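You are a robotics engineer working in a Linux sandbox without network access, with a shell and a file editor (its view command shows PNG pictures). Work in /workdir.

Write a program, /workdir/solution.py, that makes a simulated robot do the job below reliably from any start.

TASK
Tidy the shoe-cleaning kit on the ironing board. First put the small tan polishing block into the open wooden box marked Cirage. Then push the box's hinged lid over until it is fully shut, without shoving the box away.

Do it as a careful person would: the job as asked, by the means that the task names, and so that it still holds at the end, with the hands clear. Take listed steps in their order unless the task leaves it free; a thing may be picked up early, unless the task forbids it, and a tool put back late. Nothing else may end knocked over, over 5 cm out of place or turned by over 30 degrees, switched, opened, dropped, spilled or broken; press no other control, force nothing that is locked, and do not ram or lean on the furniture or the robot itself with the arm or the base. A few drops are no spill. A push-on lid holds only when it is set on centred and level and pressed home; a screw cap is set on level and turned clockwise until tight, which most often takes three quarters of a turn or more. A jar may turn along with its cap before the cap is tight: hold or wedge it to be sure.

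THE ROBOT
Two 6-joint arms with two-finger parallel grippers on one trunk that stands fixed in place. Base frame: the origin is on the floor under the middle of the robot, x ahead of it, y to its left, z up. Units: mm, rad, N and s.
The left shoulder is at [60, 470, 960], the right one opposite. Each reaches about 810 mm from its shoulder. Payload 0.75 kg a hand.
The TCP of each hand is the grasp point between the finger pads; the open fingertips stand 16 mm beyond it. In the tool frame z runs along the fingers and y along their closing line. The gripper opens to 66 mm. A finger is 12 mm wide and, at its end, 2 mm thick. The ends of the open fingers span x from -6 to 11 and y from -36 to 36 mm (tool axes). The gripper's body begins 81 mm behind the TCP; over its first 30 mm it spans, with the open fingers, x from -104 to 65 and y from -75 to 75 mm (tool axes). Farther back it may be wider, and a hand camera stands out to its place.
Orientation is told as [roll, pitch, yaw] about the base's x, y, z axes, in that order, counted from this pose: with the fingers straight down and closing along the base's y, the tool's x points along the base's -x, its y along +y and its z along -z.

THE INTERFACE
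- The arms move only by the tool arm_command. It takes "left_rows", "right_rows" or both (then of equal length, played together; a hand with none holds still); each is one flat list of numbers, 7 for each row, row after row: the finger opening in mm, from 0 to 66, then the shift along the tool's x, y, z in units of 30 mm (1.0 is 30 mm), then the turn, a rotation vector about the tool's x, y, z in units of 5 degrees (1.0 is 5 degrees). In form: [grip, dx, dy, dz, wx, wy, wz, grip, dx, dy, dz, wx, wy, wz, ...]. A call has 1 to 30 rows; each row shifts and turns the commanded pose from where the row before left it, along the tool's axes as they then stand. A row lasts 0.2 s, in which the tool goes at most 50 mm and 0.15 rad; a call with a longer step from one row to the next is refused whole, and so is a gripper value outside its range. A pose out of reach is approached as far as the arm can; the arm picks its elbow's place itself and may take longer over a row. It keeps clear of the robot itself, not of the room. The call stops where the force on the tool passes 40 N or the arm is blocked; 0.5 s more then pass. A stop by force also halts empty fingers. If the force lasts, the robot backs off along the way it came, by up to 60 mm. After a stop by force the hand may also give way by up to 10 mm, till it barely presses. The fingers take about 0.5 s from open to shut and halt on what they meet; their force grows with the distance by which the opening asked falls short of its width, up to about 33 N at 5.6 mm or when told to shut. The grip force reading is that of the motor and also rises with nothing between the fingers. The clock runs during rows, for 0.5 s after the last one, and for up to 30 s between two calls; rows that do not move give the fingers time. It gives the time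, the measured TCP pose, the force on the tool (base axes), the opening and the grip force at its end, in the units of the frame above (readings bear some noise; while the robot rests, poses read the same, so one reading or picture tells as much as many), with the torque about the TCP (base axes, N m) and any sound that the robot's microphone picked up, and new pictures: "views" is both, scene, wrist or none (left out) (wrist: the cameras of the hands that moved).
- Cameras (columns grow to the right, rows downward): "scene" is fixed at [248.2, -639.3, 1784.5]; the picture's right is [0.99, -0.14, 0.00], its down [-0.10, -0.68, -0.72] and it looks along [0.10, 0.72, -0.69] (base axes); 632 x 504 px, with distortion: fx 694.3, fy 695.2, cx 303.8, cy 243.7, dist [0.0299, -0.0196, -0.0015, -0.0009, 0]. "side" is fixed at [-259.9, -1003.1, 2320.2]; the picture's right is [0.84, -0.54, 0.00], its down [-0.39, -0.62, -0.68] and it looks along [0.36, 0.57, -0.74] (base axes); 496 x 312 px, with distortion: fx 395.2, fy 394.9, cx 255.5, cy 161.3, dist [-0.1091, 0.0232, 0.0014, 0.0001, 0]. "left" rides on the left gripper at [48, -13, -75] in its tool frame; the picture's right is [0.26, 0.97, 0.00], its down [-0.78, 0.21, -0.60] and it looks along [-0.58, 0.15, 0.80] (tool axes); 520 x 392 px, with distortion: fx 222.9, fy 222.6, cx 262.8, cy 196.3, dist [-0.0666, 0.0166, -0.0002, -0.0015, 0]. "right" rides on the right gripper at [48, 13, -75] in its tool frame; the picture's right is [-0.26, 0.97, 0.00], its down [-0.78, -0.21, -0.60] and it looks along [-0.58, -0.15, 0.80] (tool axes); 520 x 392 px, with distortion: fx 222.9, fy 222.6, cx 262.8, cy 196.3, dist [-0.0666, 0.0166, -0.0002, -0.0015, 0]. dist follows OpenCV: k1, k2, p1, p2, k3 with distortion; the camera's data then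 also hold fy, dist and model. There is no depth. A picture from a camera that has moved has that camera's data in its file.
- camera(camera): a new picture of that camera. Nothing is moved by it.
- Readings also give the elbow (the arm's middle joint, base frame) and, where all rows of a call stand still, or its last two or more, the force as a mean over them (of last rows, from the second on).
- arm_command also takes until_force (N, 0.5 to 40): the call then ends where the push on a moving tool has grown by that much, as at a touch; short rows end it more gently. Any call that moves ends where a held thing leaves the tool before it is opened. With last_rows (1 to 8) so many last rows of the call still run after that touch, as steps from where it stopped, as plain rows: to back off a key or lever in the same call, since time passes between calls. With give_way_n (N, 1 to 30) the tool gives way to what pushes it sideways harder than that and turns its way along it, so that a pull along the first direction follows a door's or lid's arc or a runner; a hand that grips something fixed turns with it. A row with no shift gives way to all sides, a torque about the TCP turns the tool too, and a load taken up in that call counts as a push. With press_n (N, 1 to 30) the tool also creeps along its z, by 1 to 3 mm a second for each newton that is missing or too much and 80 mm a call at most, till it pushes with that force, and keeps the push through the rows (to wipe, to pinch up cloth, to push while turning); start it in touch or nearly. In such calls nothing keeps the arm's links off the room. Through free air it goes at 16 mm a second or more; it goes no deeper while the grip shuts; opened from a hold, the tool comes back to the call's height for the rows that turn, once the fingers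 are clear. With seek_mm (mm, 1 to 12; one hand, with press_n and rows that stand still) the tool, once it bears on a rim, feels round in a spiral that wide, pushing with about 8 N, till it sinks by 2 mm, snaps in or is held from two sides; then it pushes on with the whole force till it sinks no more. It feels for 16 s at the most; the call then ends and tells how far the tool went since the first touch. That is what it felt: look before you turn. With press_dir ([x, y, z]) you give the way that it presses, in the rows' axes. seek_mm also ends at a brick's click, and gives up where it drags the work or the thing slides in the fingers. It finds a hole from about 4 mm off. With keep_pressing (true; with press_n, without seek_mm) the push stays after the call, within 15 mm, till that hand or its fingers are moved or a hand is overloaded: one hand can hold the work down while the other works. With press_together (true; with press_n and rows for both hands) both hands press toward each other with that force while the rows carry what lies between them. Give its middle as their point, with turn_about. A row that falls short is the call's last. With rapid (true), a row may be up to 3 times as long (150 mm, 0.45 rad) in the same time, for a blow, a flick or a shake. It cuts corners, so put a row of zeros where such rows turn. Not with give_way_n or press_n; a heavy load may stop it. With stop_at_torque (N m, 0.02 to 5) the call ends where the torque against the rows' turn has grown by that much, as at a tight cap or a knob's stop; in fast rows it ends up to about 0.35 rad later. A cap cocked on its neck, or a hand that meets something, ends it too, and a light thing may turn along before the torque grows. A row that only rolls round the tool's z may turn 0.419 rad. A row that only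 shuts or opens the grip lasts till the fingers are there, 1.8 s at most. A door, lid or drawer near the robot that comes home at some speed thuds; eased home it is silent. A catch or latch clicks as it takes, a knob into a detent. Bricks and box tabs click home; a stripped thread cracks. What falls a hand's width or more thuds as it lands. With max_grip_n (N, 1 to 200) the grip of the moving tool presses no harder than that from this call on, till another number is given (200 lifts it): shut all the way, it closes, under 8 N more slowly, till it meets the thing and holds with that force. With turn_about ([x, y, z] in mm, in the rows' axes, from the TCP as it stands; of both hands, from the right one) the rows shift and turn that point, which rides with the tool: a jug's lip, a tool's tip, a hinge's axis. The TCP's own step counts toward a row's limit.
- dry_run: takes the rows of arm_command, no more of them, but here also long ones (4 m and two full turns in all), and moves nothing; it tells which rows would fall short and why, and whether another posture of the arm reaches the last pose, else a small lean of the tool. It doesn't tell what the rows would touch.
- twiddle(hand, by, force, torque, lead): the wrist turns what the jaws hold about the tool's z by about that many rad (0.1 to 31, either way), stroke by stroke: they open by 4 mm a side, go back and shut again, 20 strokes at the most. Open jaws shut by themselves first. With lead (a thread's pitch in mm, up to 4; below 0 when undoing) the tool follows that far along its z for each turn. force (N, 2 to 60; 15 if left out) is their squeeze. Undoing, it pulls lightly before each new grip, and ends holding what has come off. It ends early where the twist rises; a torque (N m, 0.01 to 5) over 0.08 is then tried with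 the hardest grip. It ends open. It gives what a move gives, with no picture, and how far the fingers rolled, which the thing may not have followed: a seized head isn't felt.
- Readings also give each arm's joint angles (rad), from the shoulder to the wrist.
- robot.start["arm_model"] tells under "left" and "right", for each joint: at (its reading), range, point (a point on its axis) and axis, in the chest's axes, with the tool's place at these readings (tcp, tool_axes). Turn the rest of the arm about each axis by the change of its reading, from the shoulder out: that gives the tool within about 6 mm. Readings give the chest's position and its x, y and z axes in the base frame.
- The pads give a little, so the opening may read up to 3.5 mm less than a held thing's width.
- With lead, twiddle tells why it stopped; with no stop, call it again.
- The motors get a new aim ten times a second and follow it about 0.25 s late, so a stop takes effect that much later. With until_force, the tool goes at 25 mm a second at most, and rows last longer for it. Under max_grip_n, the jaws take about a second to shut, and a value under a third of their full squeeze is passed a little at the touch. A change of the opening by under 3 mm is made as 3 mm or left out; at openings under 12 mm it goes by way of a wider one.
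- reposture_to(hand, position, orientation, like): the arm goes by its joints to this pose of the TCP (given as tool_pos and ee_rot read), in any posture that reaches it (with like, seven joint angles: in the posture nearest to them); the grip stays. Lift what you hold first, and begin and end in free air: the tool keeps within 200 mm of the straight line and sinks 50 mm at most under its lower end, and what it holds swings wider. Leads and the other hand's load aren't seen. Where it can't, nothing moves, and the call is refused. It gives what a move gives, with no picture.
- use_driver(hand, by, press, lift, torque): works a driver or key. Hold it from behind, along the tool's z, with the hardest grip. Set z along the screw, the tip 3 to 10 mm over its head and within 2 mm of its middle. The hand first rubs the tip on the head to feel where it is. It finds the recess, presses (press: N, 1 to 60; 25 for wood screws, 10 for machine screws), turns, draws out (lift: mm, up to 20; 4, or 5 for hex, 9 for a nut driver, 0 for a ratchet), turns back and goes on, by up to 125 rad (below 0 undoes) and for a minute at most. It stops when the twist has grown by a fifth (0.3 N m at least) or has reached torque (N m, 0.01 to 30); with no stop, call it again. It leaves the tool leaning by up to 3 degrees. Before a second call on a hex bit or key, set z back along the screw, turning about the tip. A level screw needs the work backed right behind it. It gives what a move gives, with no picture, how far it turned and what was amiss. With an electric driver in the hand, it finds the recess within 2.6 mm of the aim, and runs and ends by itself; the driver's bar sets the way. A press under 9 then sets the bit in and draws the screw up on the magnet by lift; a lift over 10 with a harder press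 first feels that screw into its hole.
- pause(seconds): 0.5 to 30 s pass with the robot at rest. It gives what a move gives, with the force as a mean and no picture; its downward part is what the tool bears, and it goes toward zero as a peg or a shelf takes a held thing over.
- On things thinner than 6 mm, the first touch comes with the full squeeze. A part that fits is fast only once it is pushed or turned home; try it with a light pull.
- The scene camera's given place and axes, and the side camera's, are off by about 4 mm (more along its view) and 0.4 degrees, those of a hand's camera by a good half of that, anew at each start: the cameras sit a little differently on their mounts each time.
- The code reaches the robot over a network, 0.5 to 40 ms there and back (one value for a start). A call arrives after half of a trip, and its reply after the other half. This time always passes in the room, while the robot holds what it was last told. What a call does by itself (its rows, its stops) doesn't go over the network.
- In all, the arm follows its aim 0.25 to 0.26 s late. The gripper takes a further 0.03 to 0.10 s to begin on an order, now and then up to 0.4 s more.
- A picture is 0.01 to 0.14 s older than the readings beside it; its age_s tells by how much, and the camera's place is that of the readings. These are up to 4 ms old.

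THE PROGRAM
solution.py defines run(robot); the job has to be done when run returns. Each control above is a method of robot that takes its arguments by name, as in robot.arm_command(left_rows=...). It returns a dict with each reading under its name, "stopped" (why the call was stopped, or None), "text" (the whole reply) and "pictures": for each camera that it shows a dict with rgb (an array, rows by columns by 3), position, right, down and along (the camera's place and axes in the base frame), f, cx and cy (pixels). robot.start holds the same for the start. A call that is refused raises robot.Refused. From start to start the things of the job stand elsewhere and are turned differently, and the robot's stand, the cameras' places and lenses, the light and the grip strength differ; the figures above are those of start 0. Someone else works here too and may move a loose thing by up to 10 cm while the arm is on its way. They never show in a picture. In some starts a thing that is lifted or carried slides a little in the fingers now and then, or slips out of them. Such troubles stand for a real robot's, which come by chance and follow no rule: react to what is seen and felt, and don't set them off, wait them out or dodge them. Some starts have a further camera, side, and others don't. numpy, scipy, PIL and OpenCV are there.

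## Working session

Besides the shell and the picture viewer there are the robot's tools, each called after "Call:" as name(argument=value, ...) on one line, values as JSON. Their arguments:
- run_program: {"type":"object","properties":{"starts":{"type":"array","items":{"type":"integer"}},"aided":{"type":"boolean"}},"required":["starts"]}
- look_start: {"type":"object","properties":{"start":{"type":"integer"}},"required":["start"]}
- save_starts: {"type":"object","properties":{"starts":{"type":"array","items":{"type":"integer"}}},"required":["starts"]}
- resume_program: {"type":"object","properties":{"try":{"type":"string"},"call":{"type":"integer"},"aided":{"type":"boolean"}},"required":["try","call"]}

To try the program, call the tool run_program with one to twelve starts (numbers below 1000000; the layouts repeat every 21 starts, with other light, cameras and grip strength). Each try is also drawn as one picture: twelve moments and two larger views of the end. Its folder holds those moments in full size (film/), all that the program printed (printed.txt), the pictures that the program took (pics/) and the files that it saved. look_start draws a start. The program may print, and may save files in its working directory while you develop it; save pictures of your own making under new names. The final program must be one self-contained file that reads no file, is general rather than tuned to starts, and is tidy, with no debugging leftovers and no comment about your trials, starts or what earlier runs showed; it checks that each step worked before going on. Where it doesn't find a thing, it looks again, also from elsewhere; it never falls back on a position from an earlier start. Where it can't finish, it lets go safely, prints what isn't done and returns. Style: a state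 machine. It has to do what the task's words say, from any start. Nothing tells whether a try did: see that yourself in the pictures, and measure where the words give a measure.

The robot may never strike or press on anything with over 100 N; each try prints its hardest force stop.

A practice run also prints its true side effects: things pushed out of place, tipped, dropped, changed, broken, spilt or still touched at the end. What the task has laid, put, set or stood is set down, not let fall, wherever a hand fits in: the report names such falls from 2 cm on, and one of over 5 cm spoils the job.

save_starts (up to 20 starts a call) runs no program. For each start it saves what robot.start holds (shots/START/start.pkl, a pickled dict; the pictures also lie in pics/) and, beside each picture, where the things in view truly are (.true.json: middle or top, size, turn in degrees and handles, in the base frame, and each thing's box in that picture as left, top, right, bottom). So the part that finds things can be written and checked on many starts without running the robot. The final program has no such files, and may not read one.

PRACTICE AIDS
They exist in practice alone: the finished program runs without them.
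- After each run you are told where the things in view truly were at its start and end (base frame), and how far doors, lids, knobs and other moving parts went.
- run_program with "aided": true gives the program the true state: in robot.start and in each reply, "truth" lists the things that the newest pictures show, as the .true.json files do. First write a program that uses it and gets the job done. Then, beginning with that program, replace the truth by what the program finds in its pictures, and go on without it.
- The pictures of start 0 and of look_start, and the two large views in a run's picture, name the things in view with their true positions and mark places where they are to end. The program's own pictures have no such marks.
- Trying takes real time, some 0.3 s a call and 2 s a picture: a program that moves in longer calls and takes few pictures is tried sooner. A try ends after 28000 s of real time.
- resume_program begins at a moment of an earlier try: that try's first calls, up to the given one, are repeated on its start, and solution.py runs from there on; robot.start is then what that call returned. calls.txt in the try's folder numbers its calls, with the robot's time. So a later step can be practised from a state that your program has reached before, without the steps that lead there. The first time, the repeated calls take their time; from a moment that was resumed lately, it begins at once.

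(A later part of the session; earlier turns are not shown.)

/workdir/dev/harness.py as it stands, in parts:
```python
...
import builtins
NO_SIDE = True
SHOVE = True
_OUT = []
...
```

```bash
cd /workdir/dev; cat src/h_watch.py src/i_job.py
```

```text
# ---------------------------------------------------------------------------- keeping watch

FIXED_DOUBT = np.array([2.5, 2.5, 2.5, 0.003, 0.003, 0.003])    # how far a fixed camera may be from its given pose
WHOLE_BLOCK = Body("tan", [Cuboid(frame(), BLOCK_HALF + 2)], 8)
CONVINCING, SURE = 0.55, 0.75                                   # shares of an outline that find their edge
LID_ANGLES = rad(np.arange(0, 101, 25))
FLAT = np.eye(3)
TUMBLED = turn(rad([(90, 0, 0), (180, 0, 0), (0, 90, 0)]))      # on its side, on its back, on end


def moved_by(pose, other):
    change = difference(pose, other)
    return np.linalg.norm(change[:3]) + 90 * np.linalg.norm(change[3:])


class Watch:
    """Keeps the scene, and what is known of the cameras' errors, up to date."""

    def __init__(self, robot, arms):
        self.robot, self.arms, self.scene = robot, {arm.side: arm for arm in arms}, Scene()
        self.cameras = {name: Camera(FIXED_DOUBT) for name in robot.start["pictures"] if name not in self.arms}
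        self.first_pictures = [self._picture(name, data) for name, data in robot.start["pictures"].items()]
        self.pictures = [picture for picture in self.first_pictures if picture.camera in self.cameras.values()]
        self.sees_box = False

    def _robot_spheres(self):
        return np.vstack([arm.spheres() for arm in self.arms.values()])

    def _picture(self, name, data):
        given = given_pose(data)
        if name in self.cameras:
            self.cameras[name].add_doubt(0.1 * FIXED_DOUBT)
            return Picture(data, self.cameras[name], lambda error: nudged(given, error),
                           self._robot_spheres() + (0, 0, 0, 12))
        arm = self.arms[name]
        reading, mount = arm.reading, inverse(arm.model.tool(arm.reading)) @ given
        return Picture(data, arm.camera, lambda error: arm.model.tool(reading + error) @ mount,
                       arm.spheres()[:FINGER_SPHERES] + (0, 0, 0, 3))

    def first_look(self):
        """Finds what the fixed cameras show."""
        scene = self.scene
        scene.room = find_room(self.first_pictures).values
        self._follow_box(self.pictures, False)
        best = find_block(self.pictures, scene.room, self._screens(), FLAT)
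        if best.agreement() >= SURE and best.length.sum() > 12:
            scene.block = lying_block(best.values, FLAT)

    def check_room(self):
        self.scene.room = find_room(self.first_pictures + self.pictures).values

    def look(self, arm, doubt_lid=False):
        """Follows the things with the arm's camera and the fixed ones."""
        scene = self.scene
        self.pictures = pictures = [self._picture(name, self.robot.camera(camera=name)["pictures"][name])
                                    for name in [arm.side, *self.cameras]]
        if scene.held is not None:
            self._follow_held(pictures[0], arm.pose())
            pictures = [picture.without([(WHOLE_BLOCK, arm.pose() @ scene.held)]) for picture in pictures]
        self._follow_box(pictures, doubt_lid)
        if scene.block is not None:
            self._follow_block(pictures)

    def seek_block(self):
        """Seeks the block, which the hand camera has to show; once lifted, it may have tumbled or be on the rim."""
        scene, found = self.scene, []
        for posture in [FLAT, *TUMBLED] if scene.lifted else [FLAT]:
            best = find_block(self.pictures, scene.room, self._screens(), posture)
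            least_length, favour = (20, 1.2) if posture is FLAT else (30, 1)
            if best.agreement() >= SURE and best.length[0] > least_length:
                found.append((favour * best.score(), lying_block(best.values, posture)))
        if found:
            scene.block = max(found, key=lambda pair: pair[0])[1]
        elif scene.lifted and self.sees_box:
            scene.block = find_block_on_rim(self.pictures, scene.box)

    def clarity_in_box(self):
        """How clearly the hand camera shows the block in the box."""
        return block_shows_in_box(self.pictures[0], self.scene.box, self.scene.lid)

    def _screens(self, box=True, block=True):
        """The parts that may hide others."""
        scene = self.scene
        parts = [(CABINET_LOOK, standing(scene.room))]
        if box and scene.box is not None:
            parts += box_parts(scene.box, scene.lid)
        if block and scene.block is not None:
            parts += block_parts(scene.block)
        return parts

    def _follow_box(self, pictures, doubt_lid):
        """Fits the box where it was; if that fails, with the lid at other angles, nearby, then all over the board."""
        scene, others = self.scene, self._screens(box=False)
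        everywhere = board_places(scene.room, 40, 14, 10)
        if scene.box is None:
            best = find_box(pictures, everywhere, scene.lid, others)
        else:
            best = fit_box(pictures, scene.box, scene.lid, (4, 4, 0.02, 0.04), others)
            if doubt_lid or best.least_agreement() < SURE:
                swung = [fit_box(pictures, scene.box, lid, (4, 4, 0.02, 0.2), others) for lid in LID_ANGLES]
                best = self._better(best, *swung)
            if best.least_agreement() < SURE:
                nearby = scene.box + grid(*[np.arange(-120, 121, 10)] * 2, rad(np.arange(-40, 41, 8)))
                best = self._better(best, find_box(pictures, nearby, scene.lid, others))
            if best.agreement() < CONVINCING:
                best = self._better(best, find_box(pictures, everywhere, scene.lid, others))
        self.sees_box = best.agreement() >= CONVINCING
        if self.sees_box:
            best.teach_cameras()
            scene.box, scene.lid = best.values[:3], best.values[3]

    def _better(self, found, *others):
        """Of the other fits of the box, the best if it is possible and clearly better, else the one found."""
        centres, radii = np.split(self._robot_spheres(), [3], axis=1)

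        def possible(other):
            lid = LID.at(standing(other.values[:3]) @ lid_frame(other.values[3]))
            clear_of_robot = np.all(lid.distances(centres) > radii[:, 0] - 4)
            return clear_of_robot and other.support.sum() > 0.9 * found.support.sum()

        best = max(filter(possible, others), key=Fit.score, default=found)
        return best if best.score() > found.score() + 0.05 * found.length.sum() else found

    def _follow_block(self, pictures):
        scene, block = self.scene, self.scene.block
        best = fit(pictures, lambda values: block_parts(slid(block, values)), np.zeros(3), (5, 5, 0.08),
                   self._screens(block=False))
        if best.least_agreement() < CONVINCING:
            scene.block = None
        elif best.length.sum() > 8:
            best.teach_cameras()
            scene.block = slid(block, best.values)

    def _follow_held(self, picture, tool):
        """Follows the block as it slides between the fingers."""
        held = self.scene.held
        best = fit([picture.fixed()], lambda shift: block_parts(tool @ shifted(*shift) @ held), np.zeros(3), (5, 1, 5),
                   self._screens(), FROM_FAR[4:])
        if best.agreement() >= CONVINCING and best.length.sum() > 30:
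            self.scene.held = shifted(*best.values) @ held


# ---------------------------------------------------------------------------- the job

LID_SHUT = rad(3.5)
EASY, FEASIBLE = 35, 150            # costs of a choice: no need to seek a better one; the most that is carried out
TIGHT = 40                          # the cost of a hand's place from which on the block is rather dragged clear
CLEAR, FAINT = 0.7, 0.5             # how the block has to show in the box: if it may be elsewhere, and if not
MOST_VISITS = 14                    # of any one state
RIM = grid((-BOX_HALF_X, BOX_HALF_X), (-BOX_HALF_Y, BOX_HALF_Y), [BOX_HEIGHT + 10])
FLOOR = grid((-60, 0, 60), (-40, -25, 25, 40), [38])
PATCH = grid((-50, 50), (-50, 50), [35])


class Job:
    """The state machine: each state is a method that returns the next one, or raises Upset."""

    def __init__(self, robot):
        self.robot, self.rng = robot, np.random.default_rng(0)
        self.arms = [Arm(robot, side) for side in ("left", "right")]
        self.watch = Watch(robot, self.arms)
        self.scene = self.watch.scene
        self.arm = self.grasp = self.laying = self.stroke = None
        self.last_seen = None       # where the block was when it was last in sight or in the hand
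        self.taken_from = None      # where it lay when it was gripped
        self.viewpoints = []        # from where the present search has looked
        self.laid = False           # whether the hand has let go of the block in the box
        self.clarity = 0.0          # how clearly the block has shown in the box since it was last gripped

    def run(self):
        state, visits = self.find_things, Counter()
        while state:
            visits[state] += 1
            if visits[state] > MOST_VISITS * (3 if state in (self.take_stock, self.decide) else 1):
                state = self.give_up
            try:
                state = state()
            except (Upset, self.robot.Refused) as upset:
                print(f"{state.__name__}: {upset}")
                state = self.take_stock

    # ---- states: finding out what is to be done

    def find_things(self):
        self.watch.first_look()
        return self.decide

    def take_stock(self):
        scene, arm = self.scene, self.arm
        if scene.held is not None and not self.holds_block():
            scene.held = None
        if arm:
            self.watch.look(arm, doubt_lid=scene.stowed or scene.lid < LID_FALLS)
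        if scene.block_is_lost():
            self.watch.seek_block()
        return self.back_off if arm and scene.held is None and arm.grip != GRIP_OPEN else self.decide

    def back_off(self):
        """Takes the empty hand clear of everything before it opens."""
        self.view(self.last_seen + PATCH - 16 * Z)
        self.arm.set_grip(GRIP_OPEN)
        return self.take_stock

    def decide(self):
        scene = self.scene
        shut_too_soon = scene.lid < LID_FALLS and not scene.stowed
        if not self.watch.sees_box or scene.block_is_lost() or shut_too_soon:
            return self.look_around
        self.viewpoints = []
        if scene.stowed:
            return self.plan_push if scene.lid > LID_SHUT else self.check_lid
        return self.plan_grasp if scene.held is None else self.carry_block

    def look_around(self):
        """Looks from a new side: where the block was last, into the box, then along the board."""
        scene, places, inside = self.scene, [], None
        if self.watch.sees_box and self.last_seen is not None:
            inside = apply(standing(scene.box), FLOOR) if scene.lifted else None
            around = self.last_seen * (X + Y) + BOARD_TOP * Z + PATCH
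            places = [inside, inside, around] if self.over_box(self.last_seen) else [around, inside, around]
        places += [apply(standing(scene.room) @ shifted(y=y), 2 * PATCH) for y in (-130, -330, -130, -330, -530)]
        places = [place for place in places if place is not None]
        if len(self.viewpoints) >= len(places):
            return self.end_search
        targets = places[len(self.viewpoints)]
        self.use(self.arm or min(self.arms, key=lambda arm: np.linalg.norm(arm.model.shoulder - targets[0])))
        self.view(targets, remember=True)
        if targets is inside:
            self.clarity = max(self.clarity, self.watch.clarity_in_box())
            scene.stowed = self.clarity > (FAINT if self.laid else CLEAR)
        return self.take_stock

    def end_search(self):
        """A block that is nowhere else to be seen need not show as clearly in the box."""
        if self.watch.sees_box and self.scene.block_is_lost() and self.clarity > FAINT:
            self.scene.stowed = True
            return self.decide
        return self.give_up

    def survey(self):
        """A first close look, which tells where this hand truly is."""
        scene = self.scene
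        targets = apply(standing(scene.box), RIM)
        if scene.block is None:
            self.view(targets, wary=6)
        else:
            self.view(np.vstack([targets, scene.block[:3, 3] + 0.6 * PATCH]), self.grasp_posture(60), wary=6)
        self.watch.check_room()
        self.arm.surveyed = True
        return self.decide

    # ---- states: the block

    def plan_grasp(self):
        self.grasp, arm = self.best_choice(lambda arm, scene: choose_grasp(arm.model, scene, self.rng))
        if self.arm and (self.grasp.tightness > TIGHT or self.grasp.cost > FEASIBLE):
            return self.plan_drag
        return self.go_on_with(arm, self.reach_block)

    def plan_drag(self):
        self.stroke, arm = self.best_stroke(Dragging)
        if self.stroke.cost > FEASIBLE:
            self.scene.block = None
            raise Upset("there is no room for the hand at the block")
        return self.go_on_with(arm, self.drag_block)

    def drag_block(self):
        """Drags the block out of a tight place; then it is sought anew."""
        self.arm.set_grip(GRIP_SHUT)
        self.travel(lambda: self.stroke_now(Dragging).path[0], wary=2, tolerance=4)
        self.scene.block = None
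        self.make_stroke()
        self.last_seen = self.arm.pose()[:3, 3] - 60 * Z
        return self.take_stock

    def reach_block(self):
        self.travel(lambda: self.grasp_posture(48), wary=3, tolerance=8)
        return self.take_block

    def take_block(self):
        scene, arm = self.scene, self.arm
        self.travel(lambda: self.grasp_posture(0), tolerance=4)
        self.taken_from = self.last_seen = scene.block[:3, 3]
        self.laid, self.clarity = False, 0.0
        scene.held, scene.block, scene.lifted = centred(inverse(arm.pose()) @ scene.block), None, True
        arm.set_grip(GRIP_SHUT)
        if not self.holds_block():
            arm.set_grip(GRIP_OPEN)
            raise Upset("the fingers missed the block")
        self.rise(30)
        return self.carry_block

    def carry_block(self):
        if self.block_is_sliding_out():
            return self.put_back
        self.laying = choose_laying(self.arm.model, self.scene, self.rng)
        if self.laying.cost > FEASIBLE:
            return self.put_back
        self.travel(lambda: self.laying_now().high, wary=2, tolerance=6)
        return self.lower_block

    def lower_block(self):
        self.travel(lambda: self.laying_now().low, stride=40, tolerance=4.5)
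        return self.release_block

    def release_block(self):
        self.scene.held, self.laid = None, True
        self.arm.set_grip(GRIP_RELEASE)
        self.travel(lambda: self.laying.high, tolerance=10)
        self.arm.set_grip(GRIP_OPEN)
        return self.look_around

    def put_back(self):
        """Sets the block down on the board, to take it anew."""
        self.set_down()
        return self.take_stock

    # ---- states: the lid

    def plan_push(self):
        self.stroke, arm = self.best_stroke(Pushing)
        if self.stroke.cost > FEASIBLE:
            raise Upset("there is no room for the hand at the lid")
        return self.go_on_with(arm, self.push_lid)

    def push_lid(self):
        self.travel(lambda: self.stroke_now(Pushing).path[0], wary=2, tolerance=5)
        self.make_stroke()
        return self.take_stock

    def check_lid(self):
        """Takes the hand clear, to a place from where it sees the whole lid."""
        self.view(apply(standing(self.scene.box), RIM))
        self.watch.look(self.arm, doubt_lid=True)
        return self.finish if self.watch.sees_box and self.scene.lid <= LID_SHUT else self.decide

    # ---- states: the end

    def finish(self):
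        print("The block is in the box and the lid is shut.")

    def give_up(self):
        scene = self.scene
        for last_step in (self.set_down, self.park):
            for _ in range(3):
                try:
                    last_step()
                    break
                except (Upset, self.robot.Refused) as upset:
                    print(f"give_up: {upset}")
        print("Not done:", "shutting the lid." if scene.stowed else "putting the block into the box and then shutting the lid.")

    # ---- choices

    def best_choice(self, choose):
        """Chooses for the arm at work, and for the other one too unless that was easy; gives a choice and its arm."""
        scene, choices = copy.copy(self.scene), []
        for arm in sorted(self.arms, key=lambda arm: arm is not self.arm):
            if np.linalg.norm(scene.box[:2] - arm.model.shoulder[:2]) < 800:
                scene.idle = self.space_of_other(arm)
                choices.append((choose(arm, scene), arm))
                if arm is self.arm and choices[-1][0].cost < EASY:
                    break
        if not choices:
            raise Upset("the box is out of reach")
        return min(choices, key=lambda pair: pair[0].cost + 15 * (pair[1] is not self.arm))

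    def best_stroke(self, kind):
        return self.best_choice(lambda arm, scene: choose_stroke(kind(arm.model, scene), arm.posture(), self.rng))

    def go_on_with(self, arm, state):
        self.use(arm)
        return state if arm.surveyed else self.survey

    def space_of_other(self, arm):
        """The box around the other arm's hand and forearm while it rests."""
        other, = (one.model for one in self.arms if one is not arm)
        centres, radii = np.split(other.spheres(other.rest, GRIP_OPEN), [3], axis=1)
        high = centres[:, 2] > other.rest_tool[2, 3] - 30
        return Cuboid.between((centres - radii)[high].min(axis=0), (centres + radii)[high].max(axis=0))

    def grasp_posture(self, short):
        return self.arm.model.solve((self.scene.block @ inverse(self.grasp.held) @ shifted(z=-short))[None])[0][0]

    def laying_now(self):
        if self.block_is_sliding_out():
            raise Upset("the block is sliding out of the fingers")
        self.laying = choose_laying(self.arm.model, self.scene, self.rng, self.laying)
        if self.laying.cost > FEASIBLE:
            raise Upset("the block no longer goes in this way")
        return self.laying

    def stroke_now(self, kind):
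        self.stroke = choose_stroke(kind(self.arm.model, self.scene), self.arm.posture(), self.rng, self.stroke)
        if self.stroke.cost > FEASIBLE:
            raise Upset("there is no longer room for this stroke")
        return self.stroke

    # ---- checks

    def holds_block(self):
        width = 2 * np.abs(squared(self.scene.held[:3, :3])[1]) @ BLOCK_HALF
        return width - 6 < self.arm.opening < width + 4

    def block_is_sliding_out(self):
        """Whether only the last centimetre of the fingers still holds it, while it is not yet over the box."""
        beyond = Cuboid(self.scene.held, BLOCK_HALF).distances((FINGER_TIP - 10) * Z[None])[0]
        return beyond > 0 and not self.over_box(self.last_seen)

    def over_box(self, point):
        return np.all(BOX_BODY.at(standing(self.scene.box)).beyond(point[None])[1][0, :2] < 0)

    def look(self):
        """Looks, and tells if the block is lost or a thing has been moved."""
        scene, before = self.scene, copy.copy(self.scene)
        if scene.held is not None or scene.block is not None:
            self.last_seen = (scene.block if scene.held is None else self.arm.pose() @ scene.held)[:3, 3]
        if scene.held is not None and not self.holds_block():
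            raise Upset("the block has left the fingers")
        saw_box = self.watch.sees_box
        self.watch.look(self.arm)
        if saw_box and not (self.watch.sees_box and moved_by(standing(scene.box), standing(before.box)) < 20):
            raise Upset("the box is not where it was")
        if before.block is not None and (scene.block is None or moved_by(scene.block, before.block) > 25):
            raise Upset("the block is not where it was")

    # ---- moves

    def use(self, arm):
        if self.arm is not arm:
            self.park()
        self.arm, self.scene.idle = arm, self.space_of_other(arm)

    def park(self):
        if self.arm:
            self.travel(lambda: self.arm.model.rest, wary=3, tolerance=30)

    def make_stroke(self):
        self.arm.follow(resampled(np.vstack([self.arm.posture(), self.stroke.path[1:]]), 100), 10, 10)

    def rise(self, by):
        above = self.arm.model.solve((shifted(z=by) @ self.arm.pose())[None])[0][0]
        self.travel(lambda: above, tolerance=10)

    def set_down(self):
        scene, arm = self.scene, self.arm
        if scene.held is None:
            return
        goal, cost = choose_setting_down(arm.model, scene, self.taken_from, self.rng)
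        if cost > FEASIBLE:
            raise Upset("there is no room to set the block down")
        self.travel(lambda: goal, tolerance=4)
        scene.held = None
        arm.set_grip(GRIP_OPEN)
        self.rise(45)

    def view(self, targets, near=None, wary=4, remember=False):
        scene, arm = self.scene, self.arm
        space = Space(arm.model, scene.obstacles(wary), GRIP_OPEN, scene.held)
        screens = [] if scene.box is None else box_parts(scene.box, scene.lid)
        goal, _ = choose_view(space, targets, screens, arm.posture() if near is None else near, self.viewpoints, self.rng)
        if remember:
            self.viewpoints.append(apply(arm.model.tool(goal), [arm.model.camera])[0])
        self.travel(lambda: goal, wary, tolerance=25)

    def route(self, obstacles, goal, hint):
        """A finely divided path, within the strictest fences that leave room for one."""
        arm = self.arm
        for fences in self.scene.fence_sets() + [[]]:
            space = Space(arm.model, obstacles + fences, arm.opening, self.scene.held)
            path = space.route(arm.posture(), goal, self.rng, hint, 0.85 if fences else 0.55)
            if path is not None:
                return resampled(path, 4 + int(travel(path).sum() / 3))
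        raise Upset("there is no clear way")

    def travel(self, goal_now, wary=1.0, stride=80, tolerance=5):
        """Goes leg by leg to goal_now(), which is asked anew after the look that follows each leg."""
        scene, arm, rest, arrivals = self.scene, self.arm, None, 0
        for _ in range(20):
            goal = goal_now()
            if arm.distance(goal) < tolerance * (1 + 0.5 * max(arrivals - 1, 0)):
                return
            solid = Space(arm.model, scene.box_parts(), arm.opening, scene.held)
            hollow = solid.clearance(np.array([arm.posture(), goal])).min() < 0
            space = Space(arm.model, scene.obstacles(wary, hollow), arm.opening, scene.held)
            path = self.route(space.obstacles, goal, rest)
            nearness = Space(arm.model, scene.loose_things(), arm.opening, scene.held).clearance(path[1:])
            legs = np.cumsum(arm.steps(path)[0] / np.maximum(1.5 * nearness, stride))
            count = 1 + np.searchsorted(legs, legs[-1] / np.ceil(legs[-1] / 1.2) - 1e-6)
            paces = np.clip(0.8 * space.clearance(path[1:count + 1]), 8, 34 if scene.held is None else 24)
            arm.follow(path[:count + 1], paces, max(0.7 * tolerance, 0.2 * nearness[count - 1]))
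            arrivals, rest = (arrivals + 1, None) if count == len(legs) else (arrivals, path[count:])
            self.look()
        raise Upset("the hand does not get there")


def centred(held):
    """The block's pose in the hand once the jaws have squared it up between them."""
    across = held[:3, :3] @ squared(held[:3, :3])[1]
    return frame(turn(np.cross(across, Y)) @ held[:3, :3], held[:3, 3] * (X + Z))


def run(robot):
    Job(robot).run()
```

```bash
cd /workdir/dev; sed -n 30,200p harness.py; cat build.py; cat ed.py; cat t_cost.py; ls ../runs
```

```text
def _wrap(a, p=2 * np.pi): return (a + p / 2) % p - p / 2
def _report(w, arm, before):
    sc = w.scene; tr = _S['truth']; out = f"   L{len(_LOG)} c{_S['calls'] - 1} t{_S['t']:.0f}"
    f = lambda x: '/'.join(f'{s:.0f}:{l:.0f}' for s, l in zip(x.support, x.length))
    if _S.get('box_fit'): out += f' box[{f(_S["box_fit"])}] lid {np.degrees(sc.lid):.0f}'
    if _S.get('block_fit'): out += f' blk[{f(_S["block_fit"])}]'
    b, k, l = (tr.get(n) for n in ('shoe polish box', 'felt polishing block', 'shoe polish box lid'))
    if b and sc.box is not None:
        tb = np.array([b['centre'][0], b['centre'][1], rad(b['yaw'])])
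        out += f" eB {np.r_[sc.box[:2] - tb[:2], np.degrees(_wrap(sc.box[2] - tb[2]))]}" + (f" tl {l['now']:.0f}" if l else '')
        est = sc.block if sc.held is None else arm.pose() @ sc.held
        if k and est is not None:
            out += f" eK {apply(inverse(standing(sc.box)), [est[:3, 3]])[0] - apply(inverse(standing(tb)), [k['centre']])[0]} tilt {np.degrees(np.arccos(np.clip(est[2, 2], -1, 1))):.0f}/{k.get('tilt')}"
    if sc.held is not None: out += f" held {sc.held[:3, 3]} w {arm.opening}"
    if arm: out += f" d {moved_by(arm.pose(), arm.model.tool(arm.reading + before['errors'][arm.side][0])):.1f} F {np.linalg.norm(_S['F']) if _S['F'] is not None else 0:.0f}"
    print(out)
    _LOG.append(dict(before=before, after=_snap(w), side=arm and arm.side, pics=dict(_S['pics']), truth=dict(tr), call=_S['calls'] - 1, state=_S['state']))
    _S['pics'] = {}; _S['box_fit'] = _S['block_fit'] = None
def _snap(w):
    cams = {**w.cameras, **{s: a.camera for s, a in w.arms.items()}}
    return dict(scene={k: v for k, v in vars(w.scene).items() if k != 'idle'}, errors={n: (c.error.copy(), c.doubt.copy(), c.tint_counts.astype(np.float32)) for n, c in cams.items()},
                arms={s: (a.reading.copy(), a.opening) for s, a in w.arms.items()})
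def _spy_on(name):
    inner = getattr(Watch, name)
    def outer(w, *a, **kw):
        before = _snap(w); r = inner(w, *a, **kw); _report(w, a[0] if a else None, before); return r
    setattr(Watch, name, outer)
_spy_on('look'); _spy_on('first_look')
_seek = Watch.seek_block
def _spy_seek(w):
    _seek(w); b = None; sc = w.scene
    print('     go seek: stowed', sc.stowed, 'block', sc.block is not None and (sc.block[:3, 3], sc.block[2, :3]), b and (b.support, b.length))
Watch.seek_block = _spy_seek
_inside = Watch.clarity_in_box
def _spy_inside(w):
    c = _inside(w); print('     go inside %.2f' % c); return c
Watch.clarity_in_box = _spy_inside
_follow = Arm.follow
def _spy_follow(arm, path, *a, **kw):
    n = _S['calls']
    try: return _follow(arm, path, *a, **kw)
    finally: print(f"     go {arm.steps(path)[0].sum():.0f} mm, {_S['calls'] - n} calls, short {arm.distance(path[-1]):.1f}")
Arm.follow = _spy_follow
import functools
_Dragging, _plan_grasp = Dragging, Job.plan_grasp
class _Shove(Dragging):
    LOW, HIGH = (-np.pi, -0.95, -0.95, 55, -4), (np.pi, 0.95, 0.95, 130, 4)
    def __init__(s, model, scene):
        super().__init__(model, scene); rate = s.open.rate
        s.open.rate = lambda poses: (None, np.broadcast_to(100 - np.minimum(rate(poses)[1].min(axis=(0, 1)), 200) / 2, poses.shape[:-2]))
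def plan_grasp(job):
    global Dragging
    Dragging = _Dragging
    if SHOVE and job.arm and not _S.get('shoved'):
        _S['shoved'] = True; Dragging = _Shove
        job.stroke = choose_stroke(_Shove(job.arm.model, job.scene), job.arm.posture(), job.rng); print('shove', round(job.stroke.cost), job.stroke.sample)
        return job.drag_block
    return _plan_grasp(job)
Job.plan_grasp = plan_grasp
def _spy_state(name):
    inner = getattr(Job, name)
    @functools.wraps(inner)
    def outer(job):
        print('STATE', name); _S['state'] = name; _S['job'] = job
        try: return inner(job)
        finally:
            if name == 'plan_grasp' and job.grasp: print('grasp', job.arm.side, round(job.grasp.cost), 'tight', round(float(job.grasp.tightness)))
            if name in ('plan_push', 'plan_drag') and job.stroke: print('grasp', job.arm.side, round(job.stroke.cost), job.stroke.sample)
            if name == 'carry_block' and job.laying: print('laying', round(job.laying.cost), job.laying.sample)
    setattr(Job, name, outer)
for _n in 'find_things take_stock back_off decide look_around survey plan_grasp reach_block take_block carry_block lower_block release_block put_back end_search plan_drag drag_block plan_push push_lid check_lid finish give_up'.split(): _spy_state(_n)
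_teach = Fit.teach_cameras
def _spy_teach(f):
    _teach(f); _S['box_fit' if len(f.values) == 4 else 'block_fit'] = f
Fit.teach_cameras = _spy_teach
_run = run
def run(robot):
    t0 = _time.process_time()
    try: _run(_Spy(robot))
    finally:
        print('cpu %.0f s, sim %.0f s, looks %d' % (_time.process_time() - t0, _S['t'], len(_LOG)))
        open('dev.txt', 'w').write('\n'.join(_OUT) + '\n')
        pickle.dump(dict(start={k: v for k, v in robot.start.items()}, looks=_LOG, moves=_S.get('moves')), open('log.pkl', 'wb'))
import glob,sys
def source(files=None):
    return ''.join(open(f).read() for f in sorted(glob.glob('/workdir/dev/src/*.py')) if files is None or f.split('/')[-1][0] in files)
if __name__=='__main__':
    s=source()
    if 'dev' in sys.argv: s+=open('/workdir/dev/harness.py').read()
    compile(s,'solution.py','exec')
    open('/workdir/solution.py','w').write(s)
def sub(f,a,b,n=1):
    p='/workdir/dev/src/'+f if '/' not in f else f
    s=open(p).read(); assert s.count(a)>=1,(f,a[:60]); assert n==0 or s.count(a)==n,(f,a[:60],s.count(a)); open(p,'w').write(s.replace(a,b))
def between(f,a,b,new):
    p='/workdir/dev/src/'+f if '/' not in f else f
    s=open(p).read(); i=s.index(a); j=s.index(b,i) if b else len(s); open(p,'w').write(s[:i]+new+s[j:])
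from t_plan import *
for s in eval(sys.argv[1]):
    st,scene=scene_of(s); res=[]
    for side in ('left','right'):
        m=ArmModel(st,side); m.side=side
        if np.linalg.norm(scene.box[:2]-m.shoulder[:2])<800: res.append((m,choose_grasp(m,scene,rng)))
    m,g=min(res,key=lambda r:r[1].cost); scene.held=g.held; scene.block=None
    L=choose_laying(m,scene,rng); pl=Placing(m,scene,L.facing); fall=pl.poses(L.sample[None],g.held)[2][0]
    print(s,m.side[0],[round(r[1].cost) for r in res],'tight %.0f lay %.0f fall %.0f gap %.1f elbow %.2f'%(g.tightness,L.cost,fall,pl.space.clearance(L.low[None])[0],L.low[2]),end=' | ',flush=True)
003_start23
004_start16
005_start0
005_start10
005_start14
005_start19
005_start3
005_start9
006_start2
007_start0
007_start10
007_start13
007_start14
007_start19
007_start20
007_start3
007_start9
008_start100
008_start101
008_start102
008_start103
008_start104
008_start105
008_start106
008_start107
008_start108
008_start109
008_start110
008_start115
009_start106
009_start107
009_start108
009_start115
010_start111
010_start112
010_start113
010_start114
010_start116
010_start117
010_start118
010_start119
010_start120
010_start121
010_start123
010_start125
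011_start200
011_start201
011_start202
011_start203
011_start204
011_start205
011_start206
011_start207
011_start208
011_start209
011_start210
011_start211
012_start207
012_start209
013_start216
013_start220
013_start230
014_start237
014_start241
014_start251
```

```bash
cd /workdir/dev; sed -i 's/^NO_SIDE = True/NO_SIDE = False/; s/^SHOVE = True/SHOVE = False/' harness.py; python build.py dev; awk 'length>120 {print FILENAME": "FNR": "length}' src/*; cat brief.sh; cat t_hist.py; cat t_plan.py | head -40
```

```text
src/a_head.py: 150: 124
src/c_find.py: 7: 129
src/c_find.py: 16: 121
src/c_find.py: 95: 125
src/e_plan.py: 117: 123
src/e_plan.py: 118: 123
src/e_plan.py: 164: 121
src/e_plan.py: 171: 122
src/e_plan.py: 178: 121
src/f_poses.py: 205: 121
src/g_arm.py: 81: 122
src/i_job.py: 211: 128
src/i_job.py: 321: 122
# brief.sh RUN [from] [to] : condensed log
cat /workdir/runs/$1*/dev.txt | grep -v '^     go [0-9]' | sed 's/box\[[^]]*\]//; s/eB \[[^]]*\]//; s/ lid \([0-9-]*\)/ l\1/; s/array//g; s/  */ /g; s/the commanded pose.*//' | cut -c1-150 | awk '/^STATE/{printf "[%s]",$2; next} {print}' | sed -n "${2:-1},${3:-999}p"
from rep import *
import os
for p in sorted(glob.glob('/workdir/runs/'+sys.argv[1]+'*')):
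    r=os.path.basename(p); G=log(r); prev=pb=None; out=r; held=False
    for i,L in enumerate(G['looks']):
        k=L['truth'].get('felt polishing block'); b=L['truth'].get('shoe polish box')
        if k and (k['centre'],k['yaw'])!=prev and L['after']['scene']['held'] is None: out+=f" | L{i} {L['state']} {[int(x) for x in k['centre']]} {k['yaw']:.0f}"; prev=(k['centre'],k['yaw'])
        if b and (b['centre'],b['yaw'])!=pb: out+=f" | L{i} {L['state']} BOX {[int(x) for x in b['centre']]} {b['yaw']:.0f}"; pb=(b['centre'],b['yaw'])
    print(out[:900])
FILES='abcdef'
exec(open('lib.py').read())
np.set_printoptions(precision=2,suppress=True,linewidth=200)
rng=np.random.default_rng(0)
def mins(space,q):
    g=space.gaps(space.centres(np.atleast_2d(q))).min(axis=(1,2))*[m for _,m in space.obstacles]
    return 'furn %.0f box %.1f'%(g[:5].min(),g[8:].min())
def scene_of(s):
    st,th=load(s); scene=Scene(); scene.room=true_room(list(th.values())); scene.box=true_place(th['shoe polish box']); scene.block=lying_block(true_place(th['felt polishing block']),np.eye(3))
    return st,scene
if __name__=='__main__':
  for s in eval(sys.argv[1]):
    st,scene=scene_of(s)
    t=time.time(); res=[]
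    for side in ('left','right'):
        m=ArmModel(st,side); m.side=side
        if np.linalg.norm(scene.box[:2]-m.shoulder[:2])<780: res.append((m,choose_grasp(m,scene,rng)))
    m,g=min(res,key=lambda r:r[1].cost); t1=time.time()
    qg=m.solve((scene.block@inverse(g.held))[None])[0][0]
    tg=np.vstack([apply(scene.block,grid((-35,35),(-20,20),[17])),apply(standing(scene.box),grid((-90,90),(-60,60),[101]))])
    sp=Space(m,scene.obstacles(wary=6),66); qv,cv=choose_view(sp,tg,box_parts(scene.box,scene.lid),qg,[],rng); t2=time.time()
    r=sp.route(m.rest,qv,rng); t3=time.time()
    scene.held=g.held; scene.block=None
    L=choose_laying(m,scene,rng); t4=time.time()
    P=choose_push(m,scene,L.high,rng); t5=time.time()
    pu=Pushing(m,scene); so=pu.poses(P.sample[None])[1][:,0]
    r2=Space(m,scene.obstacles(wary=2),0).route(L.high,P.path[0],rng)
    print(s,m.side,[round(r[1].cost) for r in res],'view %.0f'%cv,mins(sp,qv),'route',r is not None and (mins(sp,resampled(r,80)),int(travel(r).sum())),'lay %.0f'%L.cost,'push %.0f'%P.cost,P.sample,'so %.0f'%so.max(),mins(pu.space,P.path),r2 is not None and int(travel(r2).sum()),'t',np.diff([t,t1,t2,t3,t4,t5]).round(1),flush=True)
```

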